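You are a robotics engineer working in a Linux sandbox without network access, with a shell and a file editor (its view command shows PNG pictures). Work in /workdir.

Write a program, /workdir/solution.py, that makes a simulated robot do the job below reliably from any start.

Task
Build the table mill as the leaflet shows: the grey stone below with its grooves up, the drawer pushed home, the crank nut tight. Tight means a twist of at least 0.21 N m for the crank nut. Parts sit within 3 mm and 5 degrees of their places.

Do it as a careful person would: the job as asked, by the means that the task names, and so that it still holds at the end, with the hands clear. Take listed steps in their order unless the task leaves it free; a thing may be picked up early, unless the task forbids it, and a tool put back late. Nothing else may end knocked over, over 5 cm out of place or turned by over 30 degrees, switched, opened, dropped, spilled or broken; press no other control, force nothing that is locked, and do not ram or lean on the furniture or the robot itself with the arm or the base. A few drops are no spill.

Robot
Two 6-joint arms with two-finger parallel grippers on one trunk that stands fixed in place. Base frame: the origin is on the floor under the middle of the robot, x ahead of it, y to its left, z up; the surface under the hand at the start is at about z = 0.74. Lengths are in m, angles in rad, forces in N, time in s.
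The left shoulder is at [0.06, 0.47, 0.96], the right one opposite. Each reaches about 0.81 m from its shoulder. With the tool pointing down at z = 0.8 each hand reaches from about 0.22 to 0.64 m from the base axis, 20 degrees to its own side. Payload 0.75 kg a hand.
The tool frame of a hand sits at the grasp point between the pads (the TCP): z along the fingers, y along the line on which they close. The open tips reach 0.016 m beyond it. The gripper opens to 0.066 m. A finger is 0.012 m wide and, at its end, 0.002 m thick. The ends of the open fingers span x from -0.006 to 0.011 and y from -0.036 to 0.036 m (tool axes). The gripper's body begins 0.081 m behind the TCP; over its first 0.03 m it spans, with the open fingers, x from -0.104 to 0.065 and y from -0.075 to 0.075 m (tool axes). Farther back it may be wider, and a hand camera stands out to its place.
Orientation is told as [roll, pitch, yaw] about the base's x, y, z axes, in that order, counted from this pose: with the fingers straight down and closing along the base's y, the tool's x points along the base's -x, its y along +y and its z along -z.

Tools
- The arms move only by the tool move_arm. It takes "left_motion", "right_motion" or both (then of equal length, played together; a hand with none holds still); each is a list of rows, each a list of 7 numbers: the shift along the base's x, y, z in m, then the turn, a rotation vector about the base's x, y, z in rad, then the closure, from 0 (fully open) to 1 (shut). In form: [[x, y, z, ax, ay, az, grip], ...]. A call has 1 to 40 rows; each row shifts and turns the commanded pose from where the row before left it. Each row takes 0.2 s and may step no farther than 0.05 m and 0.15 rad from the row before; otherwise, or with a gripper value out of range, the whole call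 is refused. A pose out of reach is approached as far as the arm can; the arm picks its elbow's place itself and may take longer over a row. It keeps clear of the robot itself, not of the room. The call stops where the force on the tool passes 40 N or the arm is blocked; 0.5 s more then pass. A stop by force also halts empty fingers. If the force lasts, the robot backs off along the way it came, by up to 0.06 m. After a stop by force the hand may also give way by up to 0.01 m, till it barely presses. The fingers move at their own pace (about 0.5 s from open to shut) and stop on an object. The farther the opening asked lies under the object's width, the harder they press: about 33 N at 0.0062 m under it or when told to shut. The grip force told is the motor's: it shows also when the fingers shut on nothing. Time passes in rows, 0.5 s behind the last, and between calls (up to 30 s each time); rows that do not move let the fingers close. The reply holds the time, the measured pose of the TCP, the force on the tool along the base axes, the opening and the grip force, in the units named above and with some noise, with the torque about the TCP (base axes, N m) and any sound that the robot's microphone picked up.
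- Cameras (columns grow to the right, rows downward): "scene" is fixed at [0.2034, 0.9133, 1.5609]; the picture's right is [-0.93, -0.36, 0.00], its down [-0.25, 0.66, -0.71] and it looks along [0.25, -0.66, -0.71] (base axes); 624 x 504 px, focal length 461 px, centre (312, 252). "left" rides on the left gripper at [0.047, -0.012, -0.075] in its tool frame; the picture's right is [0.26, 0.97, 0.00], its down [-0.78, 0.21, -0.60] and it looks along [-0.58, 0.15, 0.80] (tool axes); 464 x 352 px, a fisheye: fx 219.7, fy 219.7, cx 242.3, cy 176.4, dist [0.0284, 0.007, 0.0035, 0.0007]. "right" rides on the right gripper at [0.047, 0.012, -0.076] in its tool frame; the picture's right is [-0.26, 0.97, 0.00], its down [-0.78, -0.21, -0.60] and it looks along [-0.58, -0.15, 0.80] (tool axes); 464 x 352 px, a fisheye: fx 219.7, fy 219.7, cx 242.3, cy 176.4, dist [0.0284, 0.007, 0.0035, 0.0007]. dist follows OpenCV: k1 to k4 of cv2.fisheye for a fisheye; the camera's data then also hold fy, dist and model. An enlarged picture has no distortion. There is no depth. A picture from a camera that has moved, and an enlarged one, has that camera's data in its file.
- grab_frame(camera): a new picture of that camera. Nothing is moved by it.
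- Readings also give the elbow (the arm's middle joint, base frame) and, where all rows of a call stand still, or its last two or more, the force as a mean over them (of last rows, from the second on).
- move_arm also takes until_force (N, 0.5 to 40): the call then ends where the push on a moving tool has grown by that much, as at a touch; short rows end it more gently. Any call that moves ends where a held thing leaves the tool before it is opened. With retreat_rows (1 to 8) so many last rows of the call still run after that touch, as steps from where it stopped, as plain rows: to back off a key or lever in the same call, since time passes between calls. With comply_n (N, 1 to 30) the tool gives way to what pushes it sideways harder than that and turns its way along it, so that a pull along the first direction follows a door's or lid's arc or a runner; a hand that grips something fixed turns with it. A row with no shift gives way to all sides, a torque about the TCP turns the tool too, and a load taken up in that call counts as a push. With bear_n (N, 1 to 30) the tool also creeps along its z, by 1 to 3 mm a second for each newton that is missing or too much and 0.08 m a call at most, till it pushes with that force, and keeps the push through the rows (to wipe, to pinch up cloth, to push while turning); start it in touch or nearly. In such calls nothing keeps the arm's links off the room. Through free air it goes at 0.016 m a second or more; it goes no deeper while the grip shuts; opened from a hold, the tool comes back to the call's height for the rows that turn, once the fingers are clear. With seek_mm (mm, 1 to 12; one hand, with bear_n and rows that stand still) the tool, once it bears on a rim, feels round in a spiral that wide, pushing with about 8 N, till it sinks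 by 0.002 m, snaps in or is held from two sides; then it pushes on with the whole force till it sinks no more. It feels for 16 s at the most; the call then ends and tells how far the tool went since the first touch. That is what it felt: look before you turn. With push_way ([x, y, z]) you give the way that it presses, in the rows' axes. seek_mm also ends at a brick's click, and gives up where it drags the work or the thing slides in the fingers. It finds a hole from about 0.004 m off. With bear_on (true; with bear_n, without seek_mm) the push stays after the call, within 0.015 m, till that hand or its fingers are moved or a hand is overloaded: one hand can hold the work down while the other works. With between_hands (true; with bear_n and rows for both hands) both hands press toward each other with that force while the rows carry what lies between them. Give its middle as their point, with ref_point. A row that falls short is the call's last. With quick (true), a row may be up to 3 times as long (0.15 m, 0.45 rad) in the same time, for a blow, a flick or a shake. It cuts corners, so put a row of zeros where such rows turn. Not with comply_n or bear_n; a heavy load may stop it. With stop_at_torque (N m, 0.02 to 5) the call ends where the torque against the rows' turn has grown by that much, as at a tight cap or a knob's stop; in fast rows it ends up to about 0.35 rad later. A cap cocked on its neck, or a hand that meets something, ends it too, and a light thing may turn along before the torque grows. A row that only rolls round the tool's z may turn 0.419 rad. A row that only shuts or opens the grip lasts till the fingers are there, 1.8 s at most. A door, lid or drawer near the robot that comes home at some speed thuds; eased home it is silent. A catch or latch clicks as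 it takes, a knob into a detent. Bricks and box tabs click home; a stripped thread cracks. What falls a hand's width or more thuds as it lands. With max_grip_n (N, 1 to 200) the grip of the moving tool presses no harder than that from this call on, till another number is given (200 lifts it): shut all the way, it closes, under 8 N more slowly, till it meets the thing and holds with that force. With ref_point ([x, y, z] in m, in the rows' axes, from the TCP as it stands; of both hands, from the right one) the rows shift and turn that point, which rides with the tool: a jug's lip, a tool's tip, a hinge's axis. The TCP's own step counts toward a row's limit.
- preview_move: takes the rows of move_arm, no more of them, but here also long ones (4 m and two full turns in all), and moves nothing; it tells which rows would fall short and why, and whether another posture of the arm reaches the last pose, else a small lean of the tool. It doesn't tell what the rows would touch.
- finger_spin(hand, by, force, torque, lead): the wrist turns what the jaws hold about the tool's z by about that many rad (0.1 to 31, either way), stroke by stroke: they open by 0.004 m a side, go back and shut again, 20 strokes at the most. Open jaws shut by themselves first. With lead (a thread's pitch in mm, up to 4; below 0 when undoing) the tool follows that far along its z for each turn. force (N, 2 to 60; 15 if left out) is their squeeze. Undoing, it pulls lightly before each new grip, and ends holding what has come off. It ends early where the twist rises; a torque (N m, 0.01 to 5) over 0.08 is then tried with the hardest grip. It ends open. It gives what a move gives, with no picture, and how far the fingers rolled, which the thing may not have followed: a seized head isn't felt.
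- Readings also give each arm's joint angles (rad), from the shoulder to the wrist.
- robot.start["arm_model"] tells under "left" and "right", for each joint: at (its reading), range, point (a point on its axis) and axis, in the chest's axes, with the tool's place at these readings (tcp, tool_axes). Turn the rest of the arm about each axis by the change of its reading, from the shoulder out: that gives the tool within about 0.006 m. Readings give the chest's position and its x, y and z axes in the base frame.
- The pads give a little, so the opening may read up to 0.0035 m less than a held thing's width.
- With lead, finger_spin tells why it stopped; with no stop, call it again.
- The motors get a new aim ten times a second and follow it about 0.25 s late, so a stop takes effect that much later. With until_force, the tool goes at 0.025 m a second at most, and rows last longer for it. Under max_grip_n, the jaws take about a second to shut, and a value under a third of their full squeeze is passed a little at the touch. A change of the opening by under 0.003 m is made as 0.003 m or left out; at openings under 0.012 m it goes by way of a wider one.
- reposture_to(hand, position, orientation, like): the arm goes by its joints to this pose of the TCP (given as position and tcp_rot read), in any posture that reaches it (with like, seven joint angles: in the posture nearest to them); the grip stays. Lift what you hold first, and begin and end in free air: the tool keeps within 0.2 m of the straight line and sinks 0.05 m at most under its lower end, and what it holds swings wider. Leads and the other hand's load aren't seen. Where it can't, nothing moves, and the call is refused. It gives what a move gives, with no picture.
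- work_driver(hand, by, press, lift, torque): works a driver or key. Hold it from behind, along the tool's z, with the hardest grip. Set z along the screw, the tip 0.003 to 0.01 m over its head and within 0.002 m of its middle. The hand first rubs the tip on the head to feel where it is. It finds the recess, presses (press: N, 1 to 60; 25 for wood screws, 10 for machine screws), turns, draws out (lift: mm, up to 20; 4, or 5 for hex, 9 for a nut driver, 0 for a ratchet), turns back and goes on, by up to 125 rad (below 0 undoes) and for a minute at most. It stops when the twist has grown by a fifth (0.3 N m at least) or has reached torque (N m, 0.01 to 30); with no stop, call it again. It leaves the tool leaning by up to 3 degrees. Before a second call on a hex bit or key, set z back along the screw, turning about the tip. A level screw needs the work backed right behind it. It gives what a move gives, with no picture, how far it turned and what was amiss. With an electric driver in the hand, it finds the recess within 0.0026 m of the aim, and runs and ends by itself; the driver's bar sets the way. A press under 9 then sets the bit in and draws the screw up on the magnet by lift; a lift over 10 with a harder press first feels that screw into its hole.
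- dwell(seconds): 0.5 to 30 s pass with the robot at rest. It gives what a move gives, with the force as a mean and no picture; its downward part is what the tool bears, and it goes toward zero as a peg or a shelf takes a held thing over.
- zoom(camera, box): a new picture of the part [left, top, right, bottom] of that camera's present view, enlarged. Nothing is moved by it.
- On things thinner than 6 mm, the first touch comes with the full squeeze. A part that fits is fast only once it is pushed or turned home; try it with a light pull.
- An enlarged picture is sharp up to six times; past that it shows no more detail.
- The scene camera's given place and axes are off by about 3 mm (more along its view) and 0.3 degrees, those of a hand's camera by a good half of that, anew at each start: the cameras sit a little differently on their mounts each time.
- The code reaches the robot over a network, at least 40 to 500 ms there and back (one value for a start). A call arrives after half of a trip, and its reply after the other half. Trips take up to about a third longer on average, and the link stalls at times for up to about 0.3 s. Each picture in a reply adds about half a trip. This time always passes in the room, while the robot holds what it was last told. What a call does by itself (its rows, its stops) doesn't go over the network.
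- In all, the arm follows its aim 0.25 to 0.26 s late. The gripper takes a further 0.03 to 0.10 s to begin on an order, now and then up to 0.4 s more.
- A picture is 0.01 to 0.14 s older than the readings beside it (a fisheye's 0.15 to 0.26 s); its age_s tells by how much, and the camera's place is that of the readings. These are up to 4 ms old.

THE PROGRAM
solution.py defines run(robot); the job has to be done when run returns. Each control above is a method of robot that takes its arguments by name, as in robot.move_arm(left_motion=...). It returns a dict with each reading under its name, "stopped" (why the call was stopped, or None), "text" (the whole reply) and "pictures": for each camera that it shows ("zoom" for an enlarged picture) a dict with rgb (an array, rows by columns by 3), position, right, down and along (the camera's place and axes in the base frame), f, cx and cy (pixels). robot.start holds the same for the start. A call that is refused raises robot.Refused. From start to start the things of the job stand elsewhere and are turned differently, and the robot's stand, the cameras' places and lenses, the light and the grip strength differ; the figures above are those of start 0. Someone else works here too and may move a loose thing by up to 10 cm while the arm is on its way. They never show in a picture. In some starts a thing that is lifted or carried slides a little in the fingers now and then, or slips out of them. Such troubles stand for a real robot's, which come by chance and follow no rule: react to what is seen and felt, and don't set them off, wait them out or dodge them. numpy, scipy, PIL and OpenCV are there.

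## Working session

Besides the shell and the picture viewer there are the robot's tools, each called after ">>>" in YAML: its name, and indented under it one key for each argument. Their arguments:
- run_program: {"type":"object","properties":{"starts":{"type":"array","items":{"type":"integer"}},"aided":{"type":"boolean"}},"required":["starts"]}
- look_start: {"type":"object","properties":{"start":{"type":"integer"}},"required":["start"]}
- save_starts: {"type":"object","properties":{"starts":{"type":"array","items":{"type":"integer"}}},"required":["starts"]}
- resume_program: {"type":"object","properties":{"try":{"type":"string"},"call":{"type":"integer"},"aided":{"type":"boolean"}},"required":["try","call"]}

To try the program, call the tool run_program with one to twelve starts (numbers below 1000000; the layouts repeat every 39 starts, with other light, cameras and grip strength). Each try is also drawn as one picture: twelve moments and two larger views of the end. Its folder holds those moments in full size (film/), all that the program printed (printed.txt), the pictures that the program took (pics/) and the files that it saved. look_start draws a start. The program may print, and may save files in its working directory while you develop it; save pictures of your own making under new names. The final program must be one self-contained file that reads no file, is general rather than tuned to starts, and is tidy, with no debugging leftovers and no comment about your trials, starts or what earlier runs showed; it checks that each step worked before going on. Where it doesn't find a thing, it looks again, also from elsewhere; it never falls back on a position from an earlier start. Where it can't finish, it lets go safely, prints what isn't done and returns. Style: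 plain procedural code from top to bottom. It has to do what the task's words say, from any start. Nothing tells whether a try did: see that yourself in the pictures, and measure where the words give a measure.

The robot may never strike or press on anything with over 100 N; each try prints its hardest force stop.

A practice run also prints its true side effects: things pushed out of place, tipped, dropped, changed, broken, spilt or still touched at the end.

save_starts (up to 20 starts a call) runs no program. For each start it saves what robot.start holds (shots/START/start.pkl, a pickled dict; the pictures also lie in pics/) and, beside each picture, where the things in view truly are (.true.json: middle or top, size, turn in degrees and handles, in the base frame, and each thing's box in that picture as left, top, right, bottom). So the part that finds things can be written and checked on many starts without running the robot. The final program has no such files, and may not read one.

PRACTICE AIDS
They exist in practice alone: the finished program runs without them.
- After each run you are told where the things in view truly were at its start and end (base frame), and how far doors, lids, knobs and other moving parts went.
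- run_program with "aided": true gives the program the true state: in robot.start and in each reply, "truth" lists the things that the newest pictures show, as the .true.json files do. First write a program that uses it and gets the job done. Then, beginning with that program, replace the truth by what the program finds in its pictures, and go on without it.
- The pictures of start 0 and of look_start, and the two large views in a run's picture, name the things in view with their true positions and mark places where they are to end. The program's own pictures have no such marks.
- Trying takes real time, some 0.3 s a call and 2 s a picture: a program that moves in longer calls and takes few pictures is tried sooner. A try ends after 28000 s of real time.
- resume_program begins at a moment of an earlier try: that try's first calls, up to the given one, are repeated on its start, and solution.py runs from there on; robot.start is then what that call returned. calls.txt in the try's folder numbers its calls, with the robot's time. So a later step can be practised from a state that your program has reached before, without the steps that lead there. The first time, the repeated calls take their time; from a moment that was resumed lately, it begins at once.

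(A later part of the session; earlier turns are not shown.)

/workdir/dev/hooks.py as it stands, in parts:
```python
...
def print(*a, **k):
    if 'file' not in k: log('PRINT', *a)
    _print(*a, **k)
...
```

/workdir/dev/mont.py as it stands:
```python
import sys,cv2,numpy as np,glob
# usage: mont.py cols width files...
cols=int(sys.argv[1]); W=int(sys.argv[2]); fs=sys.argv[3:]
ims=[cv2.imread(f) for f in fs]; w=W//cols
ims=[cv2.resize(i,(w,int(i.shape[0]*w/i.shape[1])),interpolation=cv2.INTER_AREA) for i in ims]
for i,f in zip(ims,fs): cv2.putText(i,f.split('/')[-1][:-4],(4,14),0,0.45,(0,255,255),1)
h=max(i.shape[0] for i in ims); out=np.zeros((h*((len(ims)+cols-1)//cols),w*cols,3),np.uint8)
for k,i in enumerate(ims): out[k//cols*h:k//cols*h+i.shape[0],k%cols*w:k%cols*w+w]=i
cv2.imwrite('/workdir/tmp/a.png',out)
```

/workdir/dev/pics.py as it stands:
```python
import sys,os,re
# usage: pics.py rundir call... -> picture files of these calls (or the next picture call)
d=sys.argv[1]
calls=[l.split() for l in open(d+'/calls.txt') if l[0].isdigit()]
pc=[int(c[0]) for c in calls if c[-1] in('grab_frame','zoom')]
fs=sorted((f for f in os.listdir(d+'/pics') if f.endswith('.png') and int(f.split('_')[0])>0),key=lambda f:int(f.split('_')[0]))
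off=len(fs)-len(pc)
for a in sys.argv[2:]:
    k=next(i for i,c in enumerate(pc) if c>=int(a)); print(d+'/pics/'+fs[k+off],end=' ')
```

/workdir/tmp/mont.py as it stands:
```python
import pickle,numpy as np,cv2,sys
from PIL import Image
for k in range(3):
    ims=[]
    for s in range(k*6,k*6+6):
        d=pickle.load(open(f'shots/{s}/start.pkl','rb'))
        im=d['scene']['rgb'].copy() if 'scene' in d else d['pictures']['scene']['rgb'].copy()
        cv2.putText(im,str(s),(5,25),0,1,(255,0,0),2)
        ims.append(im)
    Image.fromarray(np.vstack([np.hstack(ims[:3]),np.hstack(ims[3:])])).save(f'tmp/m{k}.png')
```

```bash
cd /workdir && python3 dev/mont.py 3 1500 $(python3 dev/pics.py runs/034_start39 3 ) $(python3 dev/pics.py runs/034_start78 3) $(python3 dev/pics.py runs/034_start0 3) $(python3 dev/pics.py runs/034_start39 35 37 19); grep -v "calibrate \(left\|right\) True\|slide\|settle" runs/034_start78/log.txt | grep finds | awk '$6!="True" || $7+0<0.55' | head -12 | cut -c1-150
```

```text
[11 7 29]  finds crank False 0.25@[581. 340.] 0.22@[584. 345.] 0.21@[748. 431.] 0.21@[765. 397.] 0.20@[765. 404.]
[11 7 29]  finds damsel False 0.24@[754. 377.] 0.24@[760. 579.] 0.22@[759. 393.] 0.22@[761. 390.] 0.21@[336. -5.]
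[11 7 29]  finds drawer False 0.47@[304. -38.] 0.46@[290. -46.] 0.34@[ 510. -329.] 0.34@[ 508. -331.] 0.30@[ 498. -330.]
[11 7 29]  finds rynd False 0.27@[358. 34.] 0.26@[585. 661.] 0.25@[610. 354.] 0.24@[ 466. -388.] 0.24@[573. 344.]
[11 7 93]  finds crank False 0.40@[285. 65.] 0.39@[285. 63.] 0.36@[264. 29.] 0.36@[267. 18.] 0.34@[284. 62.]
[11 7 93]  finds damsel False 0.29@[760. 390.] 0.27@[314. -33.] 0.25@[759. 390.] 0.24@[761. 593.] 0.24@[754. 377.]
[11 7 93]  finds drawer True 0.47@[304. -38.] 0.46@[290. -46.] 0.45@[357. 432.] 0.39@[367. 462.] 0.34@[ 510. -329.]
[11 7 93]  finds rynd False 0.30@[555. 350.] 0.28@[746. 204.] 0.27@[358. 34.] 0.26@[325. -18.] 0.26@[585. 661.]
[33 106 110]  finds crank False 0.21@[748. 431.] 0.21@[765. 397.] 0.20@[765. 404.] 0.19@[763. 518.] 0.19@[755. 575.]
[33 106 110]  finds damsel False 0.24@[754. 377.] 0.24@[760. 579.] 0.22@[759. 393.] 0.22@[761. 390.] 0.21@[736. 538.]
[33 106 110]  finds rynd False 0.25@[562. 367.] 0.19@[752. 597.] 0.19@[562. 356.] 0.18@[756. 407.] 0.13@[349. 18.]
[33 106 146]  finds crank True 0.41@[284. 62.] 0.39@[285. 63.] 0.39@[285. 64.] 0.36@[264. 29.] 0.32@[267. 19.]
```

View /workdir/tmp/a.png

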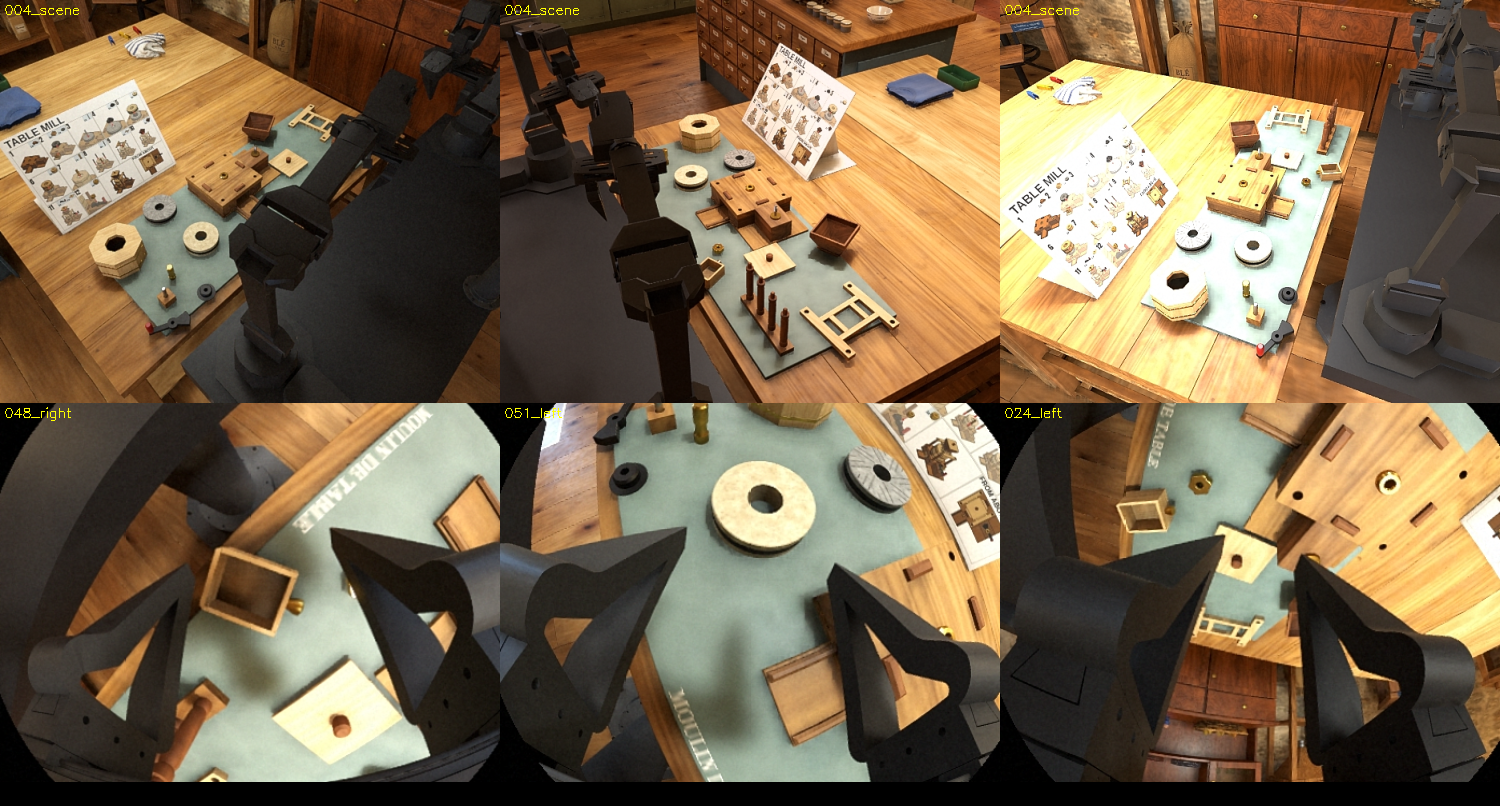

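>>> save_starts:
  starts: [100,113,126,139,152,165,178,191,204,217,230,243,256,269,282,295,308,321,334,347]

```text
shots/100: start.pkl, pics/000_scene.true.json, pics/000_right.true.json, pics/000_left.true.json
shots/113: start.pkl, pics/000_scene.true.json, pics/000_right.true.json, pics/000_left.true.json
shots/126: start.pkl, pics/000_scene.true.json, pics/000_right.true.json, pics/000_left.true.json
shots/139: start.pkl, pics/000_scene.true.json, pics/000_right.true.json, pics/000_left.true.json
shots/152: start.pkl, pics/000_scene.true.json, pics/000_right.true.json, pics/000_left.true.json
shots/165: start.pkl, pics/000_scene.true.json, pics/000_right.true.json, pics/000_left.true.json
shots/178: start.pkl, pics/000_scene.true.json, pics/000_right.true.json, pics/000_left.true.json
shots/191: start.pkl, pics/000_scene.true.json, pics/000_right.true.json, pics/000_left.true.json
shots/204: start.pkl, pics/000_scene.true.json, pics/000_right.true.json, pics/000_left.true.json
shots/217: start.pkl, pics/000_scene.true.json, pics/000_right.true.json, pics/000_left.true.json
shots/230: start.pkl, pics/000_scene.true.json, pics/000_right.true.json, pics/000_left.true.json
shots/243: start.pkl, pics/000_scene.true.json, pics/000_right.true.json, pics/000_left.true.json
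shots/256: start.pkl, pics/000_scene.true.json, pics/000_right.true.json, pics/000_left.true.json
shots/269: start.pkl, pics/000_scene.true.json, pics/000_right.true.json, pics/000_left.true.json
shots/282: start.pkl, pics/000_scene.true.json, pics/000_right.true.json, pics/000_left.true.json
shots/295: start.pkl, pics/000_scene.true.json, pics/000_right.true.json, pics/000_left.true.json
shots/308: start.pkl, pics/000_scene.true.json, pics/000_right.true.json, pics/000_left.true.json
shots/321: start.pkl, pics/000_scene.true.json, pics/000_right.true.json, pics/000_left.true.json
shots/334: start.pkl, pics/000_scene.true.json, pics/000_right.true.json, pics/000_left.true.json
shots/347: start.pkl, pics/000_scene.true.json, pics/000_right.true.json, pics/000_left.true.json
```

```bash
cd /workdir && python3 - <<'EOF'
import pickle,os,numpy as np
np.set_printoptions(precision=2,suppress=True)
for s in sorted(map(int,os.listdir('shots'))):
    p=pickle.load(open(f'shots/{s}/start.pkl','rb'))['pictures']['scene']
    print(s,np.array(p['position']),np.array(p['along']),round(p['f']),end=' | ' if s%2==0 else '\n')
EOF
```

```text
0 [0.2  0.91 1.56] [ 0.25 -0.66 -0.71] 461 | 1 [ 0.05 -0.84  1.98] [ 0.3   0.58 -0.76] 692
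2 [ 0.24 -1.1   1.66] [ 0.11  0.8  -0.6 ] 692 | 3 [ 0.12 -0.74  2.01] [ 0.25  0.56 -0.79] 692
4 [0.41 0.76 1.72] [ 0.09 -0.56 -0.83] 544 | 5 [0.34 1.34 1.6 ] [ 0.11 -0.84 -0.53] 692
6 [-0.01  1.22  1.63] [ 0.33 -0.74 -0.58] 692 | 7 [0.15 1.03 1.44] [ 0.34 -0.74 -0.58] 632
8 [0.03 1.18 1.79] [ 0.32 -0.7  -0.64] 692 | 9 [0.18 0.88 1.62] [ 0.25 -0.6  -0.76] 501
10 [-0.11  0.7   2.06] [ 0.37 -0.41 -0.84] 643 | 11 [-0.06 -0.65  1.69] [ 0.45  0.49 -0.74] 536
12 [-0.01  0.91  1.44] [ 0.42 -0.69 -0.59] 516 | 13 [0.04 1.01 1.48] [ 0.45 -0.68 -0.58] 617
14 [-0.33 -0.39  2.  ] [ 0.56  0.33 -0.76] 692 | 15 [-0.4   0.99  1.78] [ 0.55 -0.56 -0.63] 665
16 [-0.43 -1.1   2.05] [ 0.49  0.6  -0.63] 692 | 17 [-0.28  0.75  2.02] [ 0.46 -0.4  -0.79] 627
18 [0.11 0.95 1.57] [ 0.35 -0.66 -0.67] 504 | 19 [0.25 0.95 1.57] [ 0.23 -0.69 -0.69] 506
20 [0.28 0.96 1.54] [ 0.23 -0.71 -0.67] 530 | 21 [ 0.28 -0.49  1.8 ] [ 0.12  0.5  -0.86] 495
22 [ 0.59 -0.64  1.63] [-0.19  0.57 -0.8 ] 484 | 23 [0.07 0.91 1.48] [ 0.35 -0.7  -0.63] 550
24 [ 0.32 -0.81  1.94] [ 0.13  0.63 -0.77] 668 | 25 [ 0.23 -0.64  1.69] [ 0.21  0.63 -0.75] 548
26 [ 0.31 -0.56  1.78] [ 0.1   0.49 -0.87] 483 | 27 [0.07 0.92 1.5 ] [ 0.4  -0.66 -0.63] 498
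28 [-0.4   0.88  1.85] [ 0.56 -0.5  -0.66] 637 | 29 [0.52 1.17 1.78] [ 0.   -0.74 -0.68] 692
30 [ 0.21 -0.5   1.79] [ 0.19  0.52 -0.83] 518 | 31 [0.09 0.97 1.46] [ 0.43 -0.68 -0.59] 662
32 [-0.04 -0.57  2.06] [ 0.31  0.48 -0.82] 692 | 33 [-0.18 -0.97  1.81] [ 0.47  0.63 -0.62] 692
34 [0.23 1.24 1.79] [ 0.19 -0.73 -0.66] 686 | 35 [0.1  0.91 1.5 ] [ 0.34 -0.67 -0.66] 499
36 [-0.17  0.65  1.65] [ 0.51 -0.44 -0.74] 467 | 37 [ 0.04 -0.79  1.94] [ 0.28  0.6  -0.75] 692
38 [0.17 0.97 1.51] [ 0.27 -0.73 -0.63] 597 | 39 [-0.1   0.68  1.65] [ 0.45 -0.46 -0.77] 469
100 [-0.95  0.81  1.8 ] [ 0.77 -0.39 -0.51] 692 | 113 [-0.09  0.62  1.66] [ 0.44 -0.44 -0.79] 477
126 [ 0.06 -0.43  1.74] [ 0.38  0.45 -0.81] 548 | 139 [-1.29  0.87  2.21] [ 0.74 -0.35 -0.57] 692
152 [ 0.11 -1.03  1.65] [ 0.22  0.79 -0.58] 692 | 165 [ 0.15 -0.47  1.74] [ 0.31  0.48 -0.82] 525
178 [-0.58  0.7   1.65] [ 0.7  -0.45 -0.55] 633 | 191 [-0.35  0.74  1.89] [ 0.52 -0.44 -0.73] 650
204 [-0.48 -1.    1.99] [ 0.49  0.62 -0.61] 692 | 217 [ 0.49 -0.64  1.64] [-0.1   0.59 -0.8 ] 496
230 [ 0.27 -0.5   1.75] [ 0.11  0.53 -0.84] 452 | 243 [-0.03 -0.68  1.98] [ 0.36  0.52 -0.78] 692
256 [ 0.62 -0.65  1.61] [-0.21  0.58 -0.79] 476 | 269 [-0.23  0.76  1.96] [ 0.44 -0.43 -0.79] 650
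282 [-0.18  0.84  1.97] [ 0.39 -0.46 -0.8 ] 662 | 295 [ 0.6  -0.61  1.66] [-0.19  0.54 -0.82] 484
308 [-0.02 -0.55  2.06] [ 0.28  0.46 -0.84] 660 | 321 [0.11 0.91 1.55] [ 0.32 -0.65 -0.69] 489
334 [ 0.59 -0.66  1.61] [-0.2   0.58 -0.79] 482 | 347 [-0.33  0.84  1.83] [ 0.51 -0.5  -0.7 ] 653
```

```bash
cd /workdir && python3 dev/mont.py 4 1760 $(for s in 100 139 178 14 204 113 126 165; do cp shots/$s/pics/000_scene.png tmp/s$s.png; echo tmp/s$s.png; done)
```

```text
(no output)
```

View /workdir/tmp/a.png

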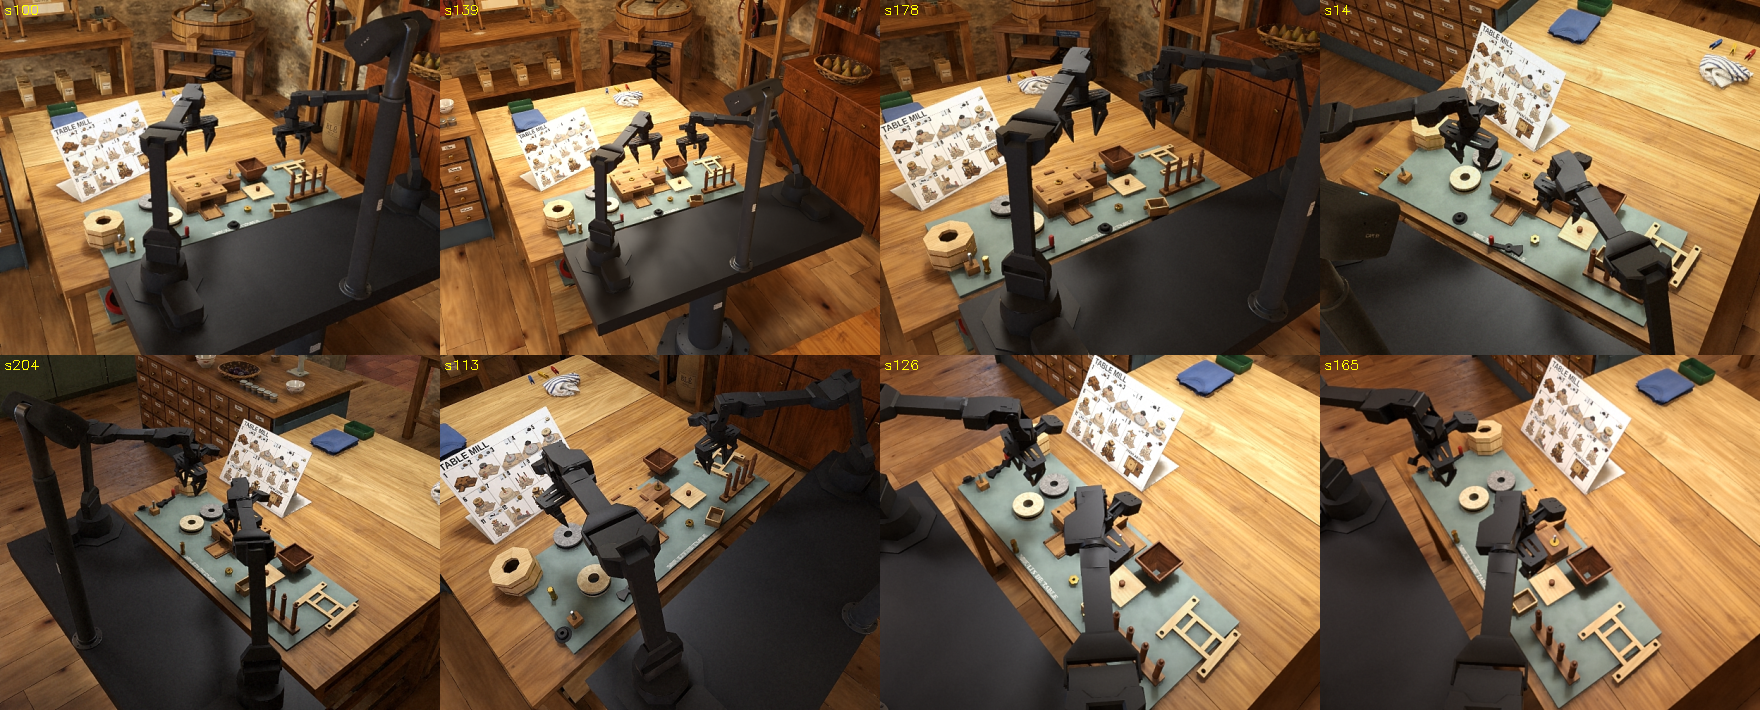

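```bash
cd /workdir && f() { grep -v "calibrate\|REPLY None \['stops" runs/032_start$1/log.txt | awk "/> mount $2/{p=1} /> mount $3/{exit} p" | grep "OFF\|> [a-z_]* [a-z]\|> push\|plan\|relax\|check_base" | cut -c1-120; }; f 8 drawer bed; echo; f 0 runner case
```

```text
[33 86 37] > mount drawer
[35 86 38]  plan_fetching (0) drawer 4.0 left tilt 38 camz -0.62 w 4.0 at [-23.2 4.7 38.2]
[35 86 38]  > take drawer 0.045
[58 117 39]  > set_down left 0.008 0.008 0
[62 128 41]   OFF drawer [-1.4 3.4 44.9 10.3 4] yaw -0.9 left
[67 133 41]   OFF drawer [3.5 1.6 18.5 -27 -24.7] yaw 0.2 left
[76 140 42]   OFF drawer [-0.8 1 0.6 2.6 -0.5] yaw 0.1 left
[79 142 42]   OFF drawer [0.5 0.4 1.1 -1.1 -4.5] yaw 0.3 left
[81 144 42]   relax (2) left [-2 2.6 3.3]
[89 151 42]   OFF drawer [-4.2 -0.6 0.2 -4.9 0.3] yaw 2.2 free
[90 151 42]  check_base 0.67/700 [0.2 -0.1 -0.8]
[90 151 42]  plan_fetching (0) drawer 0.6 left tilt 0 camz 0.0 w 4.0 at [-2.5 24 36]
[90 151 42]  > take drawer 0.045
[94 163 46]   OFF drawer [-4.1 -0.6 0.4 -13.9 -8.3] yaw 2.3 free
[98 168 46]   OFF drawer [-4.1 -0.4 0.2 -11.7 -7.1] yaw 2.2 free
[108 178 47]   OFF drawer [-4 0.2 45 10.7 9.7] yaw 2.7 left
[108 178 47]  > set_down left 0.008 0.008 0
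[113 187 50]   OFF drawer [0.2 -1.5 39.7 -4.5 3.1] yaw 0.1 left
[118 192 51]   OFF drawer [-0.1 0.2 19.9 0.2 9] yaw 0.0 left
[125 196 53]   OFF drawer [1 -0.7 1.1 1.6 9.8] yaw 0.0 left
[129 200 55]   OFF drawer [-0.1 0.2 0.8 4.3 14.5] yaw 0.0 left
[131 205 55]   relax (2) left [2.4 -2.1 -1.6]
[140 212 56]   OFF drawer [0.2 0.5 0 -1.8 -3.8] yaw -0.0 free
[141 212 56]  check_base 0.66/700 [0 -0.1 0]
[141 212 56] > push_drawer
[165 248 57]  check_base 0.68/700 [0 0 0.2]

[294 458 90] > mount runner
[296 458 92]  plan_fetching (0) runner 1.4 left tilt 6 camz 0.11 w 34.9 at [19.2 26.4 34.6]
[296 458 92]  > take runner 0.045
[314 487 94]  > set_down left 0.022 0.012
[319 498 98]   OFF runner [1.5 1 48 15.7 -44.5] yaw -0.9 left
[325 505 98]   OFF runner [-0.4 -1.2 24.3 -13.9 0.2] yaw 0.6 left
[337 517 99]   OFF runner [-0.3 -1.3 0 -26.5 -0.8] yaw -0.8 left
[343 522 100]   OFF runner [0.4 -0.9 1 -16 2.5] yaw -0.8 left
[345 527 100]   relax (2) left [-8.7 5.5 -4.3]
[353 534 100]   OFF runner [0.5 -2.3 -0.6 -4.1 -2.5] yaw -0.9 free
[354 534 101]  check_base 0.69/700 [0 0 -0.2]
[354 534 101]  plan_fetching (0) runner 3.6 left tilt 8 camz -0.13 w 34.3 at [-29.2 15 35.3]
[354 534 101]  > take runner 0.045
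[358 545 103]   OFF runner [0.5 -2.4 -0.7 -3.2 -2.2] yaw -0.9 free
[362 552 103]   OFF runner [0.4 -2.6 -0.5 -4.1 -3.3] yaw -0.9 free
[373 564 104]   OFF runner [1.5 -3.2 47.6 26.8 5] yaw -0.6 left
[373 564 104]  > set_down left 0.022 0.012
[378 576 107]   OFF runner [0.4 1.7 49.4 25 22.2] yaw -0.2 left
[385 584 108]   OFF runner [0.9 0.3 22.8 -20.2 -18] yaw -0.9 left
[396 595 108]   OFF runner [1.5 0.7 0.6 -10.5 -10.1] yaw -0.3 left
[402 600 109]   OFF runner [0.5 0.4 -0.4 -3.9 -7.5] yaw -0.2 left
[404 604 109]   relax (2) left [-3.6 2.8 -1.8]
[412 611 109]   OFF runner [-1.2 -3.3 -0.5 0.2 -4.9] yaw -1.0 free
[413 611 109]  check_base 0.69/700 [0 0 0]
[413 611 111]  plan_fetching (0) runner 2.7 left tilt 8 camz -0.13 w 34.3 at [-27.6 -17.8 35.3]
[413 611 111]  > take runner 0.045
[416 618 111]   OFF runner [-1.4 -3.3 -0.4 -1.2 -2.4] yaw -1.0 free
[421 624 111]   OFF runner [-1.2 -3.5 -0.7 -3.9 -6.4] yaw -1.0 free
[433 638 112]   OFF runner [0.2 -3.6 45.4 24.1 19.7] yaw 0.1 left
[433 638 112]  > set_down left 0.022 0.012
[438 644 115]   OFF runner [-0.5 -0.4 49.4 -1.9 4.2] yaw -0.2 left
[444 652 115]   OFF runner [-0.2 -0.7 23.2 -17.2 -11.7] yaw -0.7 left
[454 661 116]   OFF runner [0.5 0 1.3 -25.8 -16.3] yaw -1.3 left
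[456 665 116]   relax (2) left [0.6 -0.4 -1.7]
[464 672 116]   OFF runner [0.3 0.3 -0.6 1.4 -3.1] yaw -1.4 free
[465 672 116]  check_base 0.69/700 [0 0 -0.4]
```

```bash
cd /workdir && wc -l src/*.py && cat src/10_geom.py src/20_models.py
```

```text
  177 src/10_geom.py
  124 src/20_models.py
  211 src/30_vision.py
  252 src/40_arm.py
  164 src/50_look.py
  194 src/55_find.py
  438 src/60_plan.py
  222 src/70_act.py
  147 src/75_finish.py
  219 src/80_job.py
 2148 total
from contextlib import suppress

import cv2
import numpy as np
from scipy.spatial import ConvexHull, cKDTree
from scipy.spatial.transform import Rotation

MM = 0.001
DEG = np.pi / 180
UP = np.array([0.0, 0.0, 1.0])


# ---------------------------------------------------------------- poses (4 x 4 matrices)

def rot(vector):
    return cv2.Rodrigues(np.asarray(vector, float))[0]


def rotvec(R):
    return Rotation.from_matrix(R).as_rotvec()


def rot_x(a):
    return rot([a, 0, 0])


def rot_y(a):
    return rot([0, a, 0])


def rot_z(a):
    return rot([0, 0, a])


def pose(p=(0, 0, 0), R=np.eye(3)):
    T = np.eye(4)
    T[:3, :3] = R
    T[:3, 3] = p
    return T


def inv(T):
    return pose(-T[:3, :3].T @ T[:3, 3], T[:3, :3].T)


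def apply(T, points):
    return np.asarray(points) @ T[:3, :3].T + T[:3, 3]


def shifted(T, shift):
    T = T.copy()
    T[..., :3, 3] += shift
    return T


def twist(d, centre):
    """The motion that shifts by d[:3] and turns by d[3:] about centre."""
    R = rot(d[3:])
    return pose(centre + d[:3] - R @ centre, R)


def difference(A, B):
    """Shift and turn that take pose B to pose A."""
    return np.r_[A[:3, 3] - B[:3, 3], rotvec(A[:3, :3] @ B[:3, :3].T)]


def norm(v):
    return np.linalg.norm(v, axis=-1)


def unit(v):
    return v / np.maximum(norm(v), 1e-12)[..., None]


def wrap(a, period=2 * np.pi):
    return (a + period / 2) % period - period / 2


def heading(v):
    return np.arctan2(v[1], v[0])


def lean(T):
    return np.arccos(np.clip(T[2, 2], -1, 1))


def turn_between(a, b):
    """The shortest turn that takes direction a to direction b."""
    axis = np.cross(a, b)
    return rot(unit(axis) * np.arctan2(norm(axis), a @ b))


# ---------------------------------------------------------------- solids (given in mm)

def skin(rings, paint, closed=False):
    """A solid from rings of points, each anticlockwise seen from above, listed from the bottom up."""
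    rings = np.array(rings, float)
    m, n = rings.shape[:2]
    paints = [paint] * m if isinstance(paint, str) else paint
    i = np.arange(n)
    faces, colours = [], []
    for k in range(m if closed else m - 1):
        a, b = k * n + i, k * n + (i + 1) % n
        c, d = (k + 1) % m * n + (i + 1) % n, (k + 1) % m * n + i
        faces += [np.c_[a, b, c], np.c_[a, c, d]]
        colours += [paints[k]] * 2 * n
    points = rings.reshape(-1, 3)
    if not closed:
        points = np.r_[points, [rings[0].mean(0), rings[-1].mean(0)]]
        top = (m - 1) * n
        faces += [np.c_[(i + 1) % n, i, i * 0 + m * n], np.c_[top + i, top + (i + 1) % n, i * 0 + m * n + 1]]
        colours += [paints[0]] * n + [paints[-1]] * n
    return points, np.concatenate(faces), colours


def lathe(profile, paint, n=24, at=(0, 0), hollow=False):
    """A turned solid from (radius, z) pairs; with few sides the radius is that of the flats."""
    a = (np.arange(n) + 0.5) * 2 * np.pi / n
    k = 1 / np.cos(np.pi / n) ** (1 if n <= 8 else 0.67)
    return skin([np.c_[at[0] + k * r * np.cos(a), at[1] + k * r * np.sin(a), a * 0 + z] for r, z in profile],
                paint, hollow)


def prism(outline, z0, z1, paint):
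    return skin([[(x, y, z) for x, y in outline] for z in (z0, z1)], paint)


def rectangle(x0, x1, y0, y1, z, inset=0):
    return [(x0 + inset, y0 + inset, z), (x1 - inset, y0 + inset, z), (x1 - inset, y1 - inset, z),
            (x0 + inset, y1 - inset, z)]


def box(x0, x1, y0, y1, z0, z1, paint, bevel=0):
    rings = [rectangle(x0, x1, y0, y1, z0), rectangle(x0, x1, y0, y1, z1 - bevel)]
    return skin(rings + ([rectangle(x0, x1, y0, y1, z1, bevel)] if bevel else []), paint)


def hole(x, y, z, r):
    """A hole is drawn as a dark spot."""
    return lathe([(r, z - 0.5), (r, z + 0.02)], 'dark', 16, (x, y))


def placed(solid, R=np.eye(3), shift=(0, 0, 0)):
    faces = solid[1] if np.linalg.det(R) > 0 else solid[1][:, ::-1]
    return solid[0] @ R.T + shift, faces, solid[2]


def mesh(*solids, grain=4):
    """Joins solids and lists their edges with the faces on both sides. grain: how finely it is felt over."""
    first = np.cumsum([0] + [len(s[0]) for s in solids])
    V = np.concatenate([s[0] for s in solids]) * MM
    F = np.concatenate([s[1] + k for s, k in zip(solids, first)])
    paint = np.concatenate([s[2] for s in solids])
    area = np.cross(V[F[:, 1]] - V[F[:, 0]], V[F[:, 2]] - V[F[:, 0]]) / 2
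    N = unit(area)
    ends = np.sort(F[:, [0, 1, 1, 2, 2, 0]].reshape(-1, 2), axis=1)
    order = np.lexsort(ends.T)
    sides = (order // 3).reshape(-1, 2)
    bend = (N[sides[:, 0]] * N[sides[:, 1]]).sum(1)
    drawn = (bend < np.cos(24 * DEG)) | (paint[sides[:, 0]] != paint[sides[:, 1]])
    keep = drawn | (bend < 0.9999)
    centre = (V.min(0) + V.max(0)) / 2
    return dict(V=V, F=F, N=N, area=norm(area), paint=paint, E=ends[order[::2]][keep], sides=sides[keep],
                drawn=drawn[keep], centre=centre, half=V.max(0) - centre, radius=norm(V - centre).max(),
                mass_centre=np.average(V[F].mean(1), 0, norm(area)), grain=grain * MM)


def dots(m, spacing):
    """Points spread evenly over a mesh."""
    if spacing not in m:
        rng = np.random.default_rng(0)
        faces = rng.choice(len(m['F']), int(4 * m['area'].sum() / spacing ** 2), p=m['area'] / m['area'].sum())
        inner = (m['V'][m['F'][faces]] * rng.dirichlet([1, 1, 1], len(faces))[..., None]).sum(1)
        rims = [np.linspace(a, b, int(norm(b - a) / spacing) + 2) for a, b in m['V'][m['E'][m['drawn']]]]
        points = np.concatenate(rims + [inner])
        m[spacing] = points[np.unique(np.round(points / spacing) @ [1, 1e3, 1e6], return_index=True)[1]]
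    return m[spacing]


# ---------------------------------------------------------------- the kit

TABLE_TOP = 0.740
MAT_TOP = 0.752
QUARTERS = [rot_z(k * np.pi / 2) for k in range(4)]
HALF_TURN = QUARTERS[2]
LEG_HOLES = [(68, -68), (68, 68), (-68, 68), (-68, -68)]
STUD = (0, -140)


def nut_solid():
    a = np.arange(36) * np.pi / 18
    lobes = 13.9 + 1.15 * np.cos(6 * a)
    rings = [(8.8, 0), (8.8, 6.7), (lobes, 6.7), (lobes, 17.8), (4.6, 17.8), (4.6, 0)]
    return skin([np.c_[r * np.cos(a), r * np.sin(a), a * 0 + z] for r, z in rings], 'brass', True)


def frame_solids():
    half = [box(-80, 80, 57, 79, 0, 12, 'maple'), box(26, 38, -57, 57, 0, 12, 'maple'),
            box(-26, 26, 26, 38, 0, 12, 'maple'), hole(68, 68, 12, 6), hole(-68, 68, 12, 6)]
    return half + [placed(s, HALF_TURN) for s in half]


MESH = dict(
    base=mesh(box(-85, 85, -85, 85, 44, 60, 'oak'), box(-85, 85, -174.5, 85, 0, 8, 'oak'),
              box(-83, 83, 27.7, 83, 8, 44, 'oak'), box(-83, 83, -83, -27.7, 8, 44, 'oak'),
              box(-31.7, 31.7, -171.3, -85, 8, 60, 'oak'), box(-155, -85, -40, 40, 0, 8, 'oak'),
              box(-154, -85, 27.5, 37, 8, 15.3, 'walnut', 3), box(-154, -85, -37, -27.5, 8, 15.3, 'walnut', 3),
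              *[hole(x, y, 60, 5.5) for x, y in LEG_HOLES],
              *[placed(box(64, 76, -18, 18, 60, 68, 'walnut', 3), R) for R in QUARTERS],
              lathe([(13.5, 60), (13.5, 65), (11.4, 68), (7, 68), (5.3, 66), (5.3, 60)], 'brass', hollow=True),
              lathe([(14, 60), (14, 66)], 'brass', at=STUD), lathe([(4, 66), (4, 97), (2.8, 98)], 'steel', 16, STUD)),
    mat=mesh(box(-245, 105, -515, 425, -12, 0, 'mat')),
    rack=mesh(box(-17, 17, -92, 92, 0, 14, 'walnut')),
    block=mesh(box(-17, 17, -17, 17, 0, 24.6, 'oak')),
    drawer=mesh(skin([rectangle(-25.2, 38.8, -26, 26, z, inset) for z, inset in ((0, 0), (32, 0), (32, 4), (3, 4))],
                     'maple'),
                placed(lathe([(3.5, 25), (6, 37), (5, 39.2)], 'brass', 16), rot_y(-np.pi / 2), (0, 0, 16.5))),
    bed=mesh(lathe([(50, 0), (50, 9), (50, 17.4), (50, 24), (14.2, 24), (14.2, 0)],
                   ['grey', 'iron'] + ['grey'] * 4, 40, hollow=True)),
    spindle=mesh(lathe([(3.5, 0), (5, 2), (5, 62), (3.5, 64)], 'steel', 16)),
    rynd=mesh(lathe([(24, 0), (24, 2), (16, 2), (16, 11), (13.5, 14), (5.5, 14), (5.5, 0)], 'iron', hollow=True)),
    runner=mesh(lathe([(50, 0), (50, 11.2), (50, 21.6), (50, 30), (16.5, 30), (16.5, 0)],
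                      ['cream', 'iron'] + ['cream'] * 4, 40, hollow=True)),
    case=mesh(lathe([(63, 0), (63, 74), (26, 74), (26, 64), (56, 64), (56, 0)], 'maple', 8, hollow=True),
              *[lathe([(63.8, z), (63.8, z + 5.5), (62, z + 5.5), (62, z)], 'brass', 8, hollow=True)
                for z in (14.5, 52.5)]),
    damsel=mesh(lathe([(9.4, 0), (9.4, 12), (6.8, 16), (6.8, 28.4), (8.9, 30), (8.9, 53), (7, 55)], 'brass', 16)),
    leg=mesh(lathe([(3, 0), (5, 3), (5, 15), (8.9, 15), (8.9, 24), (8.3, 26), (8.3, 104), (8.9, 106),
                    (8.9, 115), (5, 115), (5, 127), (3, 130)], 'walnut', 16)),
    frame=mesh(*frame_solids()),
    hopper=mesh(lathe([(22, 0), (22, 14), (32, 14), (32, 18), (29, 18), (48, 56), (48, 72), (44, 72), (44, 56),
                       (20, 14), (20, 0)], 'walnut', 4, hollow=True)),
    lid=mesh(box(-49, 49, -49, 49, 7.5, 11.6, 'maple'), box(-40, 40, -40, 40, 0, 7.5, 'maple'),
             lathe([(8.9, 11.6), (8.9, 28), (6, 31)], 'walnut', 16)),
    crank=mesh(lathe([(13, 0), (13, 14), (4.6, 14), (4.6, 0)], 'iron', hollow=True),
               box(10, 59, -6.6, 6.6, 0.5, 8, 'iron'),
               prism([(-10, 7.5), (-37.6, 18.4), (-43.6, 0), (-37.6, -18.4), (-10, -7.5)], 0.5, 13.7, 'iron'),
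               lathe([(7.8, 8), (7.8, 43), (5.3, 46)], 'red', 16, (53, 0))),
    nut=mesh(nut_solid()))

# The leaflet's order. For each part: its seat on the base (mm), and the heights over the seat (mm) at which it is
# free of everything and at which its fit begins. The drawer's seat is on its runners, the nut's on top of its thread.
STEPS = dict(drawer=((-127, 0, 8), 8, 8), bed=((0, 0, 60), 8, 8), spindle=((0, 0, 44), 40, 24),
             rynd=((0, 0, 84), 24, 24), runner=((0, 0, 86), 22, 12), case=((0, 0, 60), 64, 8),
             damsel=((0, 0, 98), 36, 10),
             **{f'leg{k + 1}': ((x, y, 45), 15, 15) for k, (x, y) in enumerate(LEG_HOLES)},
             frame=((0, 0, 160), 15, 15), hopper=((0, 0, 158), 17, 14), crank=((*STUD, 66), 32, 32),
             lid=((0, 0, 223), 8, 8), nut=((*STUD, 87.5), 10.5, 10.5))
DRAWER_HOME = (-58, 0, 8)
NUT_HOME = (*STUD, 80)

# What a part is slipped onto where that has some play: the things, and the height of their tips (mm).
BEARERS = dict(rynd=(['spindle'], 64), runner=(['rynd'], 14), damsel=(['spindle'], 64),
               frame=(['leg1', 'leg2', 'leg3', 'leg4'], 130))

# In how many turns about its upright axis a part looks the same; ROUND stands for any.
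ROUND = 24
FOLD = dict(drawer=1, bed=ROUND, spindle=ROUND, rynd=ROUND, runner=ROUND, case=8, damsel=ROUND, leg=ROUND, frame=2,
            hopper=4, lid=4, crank=1, nut=6)

# Where the fingers may pinch a part: the middle, the heading of the closing line in degrees (None: upright), the
# width, how far the tips reach past the middle, and a cost for the less firm holds.
PINCHES = dict(
    drawer=[((x, 0, 25), 90, 52, 6, 0.1) for x in (-14, 7, 28)]
    + [((x, y, 26), 90, 4, 6, 0.3) for x in (-5, 18) for y in (-24, 24)]
    + [((x, 0, 28), 0, 4, 5, 0.5) for x in (-23.2, 36.8)],
    bed=[((0, 32, 22), 90, 39, 11, 0)],
    spindle=[((0, 0, z), 90, 10, depth, cost) for z, depth, cost in ((54, 7, 0), (44, 7, 0.2), (50, 2, 1))],
    rynd=[((0, 0, 10), 90, 32, 4.5, 0)],
    runner=[((0, 33, 28), 90, 36, 9, 0)],
    case=[((0, 44.5, 71), 90, 38, 8.5, 0)],
    damsel=[((0, 0, z), 90, 18, depth, cost) for z, depth, cost in ((47, 7, 0), (38, 7, 0.3), (7, 7, 0.5), (46, 4, 0.6))],
    leg=[((0, 0, z), 90, 17, 9, 0) for z in (35, 50, 65, 80, 95)] + [((0, 0, z), 90, 17, 4, 0.8) for z in (55, 75)],
    frame=[((x, 68, 7), 90, 22, 5, abs(x) / 100) for x in (-52, 0, 52)]
    + [((32, y, 7), 0, 12, 5, abs(y) / 150) for y in (-44, 0, 44)] + [((0, 32, 7), 90, 12, 5, 0)],
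    hopper=[((x, 46, 65), 90, 4, 6, abs(x) / 50) for x in (-20, 0, 20)] + [((0, 0, 6), 90, 44, 6, 0.3)],
    lid=[((0, 0, 22), a, 18, 6, 0) for a in range(0, 90, 15)],
    crank=[((0, 0, 9), a, 26, 6, 0) for a in (60, 75, 90, 105, 120)] + [((-33, 0, 8), 90, 33, 5, 1.5)]
    + [((24, 0, 5), 90, 13, 3, 1.0)] + [((53, 0, 30), a, 16, 8, 1 + 2 * np.sin(a * DEG)) for a in range(0, 180, 15)],
    nut=[((0, 0, 13), 90, 26, 5, 0)])


# ---------------------------------------------------------------- the robot's shape

def finger_meshes(side):
    """A finger's end, whose edges are known exactly, and the rest of it."""
    flip = np.diag([1, side, 1])
    joint = rectangle(-17.6, 16.8, 4.4, 21.8, -28)
    end = mesh(placed(skin([joint, rectangle(-1.6, 8.5, -0.1, 1, 16)], 'hand'), flip), grain=2)
    lengthwise = (end['V'][end['E']][:, :, 2] > -20 * MM).any(1)
    end.update({key: end[key][lengthwise] for key in ('E', 'sides', 'drawn')})
    rest = [rectangle(-22, 22, 6, 27, -85), rectangle(-28, 29, 6, 27, -56), rectangle(-24, 29, 5, 27, -43), joint]
    return end, mesh(placed(skin(rest, 'hand'), flip), grain=6)


FINGER = {side: finger_meshes(side) for side in (1, -1)}
PALM = mesh(box(-24, 22, -76, 76, -112, -81, 'hand'), box(-28, 28, -25, 25, -215, -112, 'hand'),
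            box(-105, -24, -23, 23, -122, -81, 'hand'), grain=10)
CAMERA_MOUNT = mesh(box(22, 65, -24, 24, -88, -70, 'hand'), grain=7)
LINK = mesh(lathe([(34, -25), (34, 300)], 'hand', 8), grain=20)
PEDESTAL = mesh(lathe([(105, -220), (105, -60), (60, -60), (60, 40)], 'hand', 8), grain=20)
```

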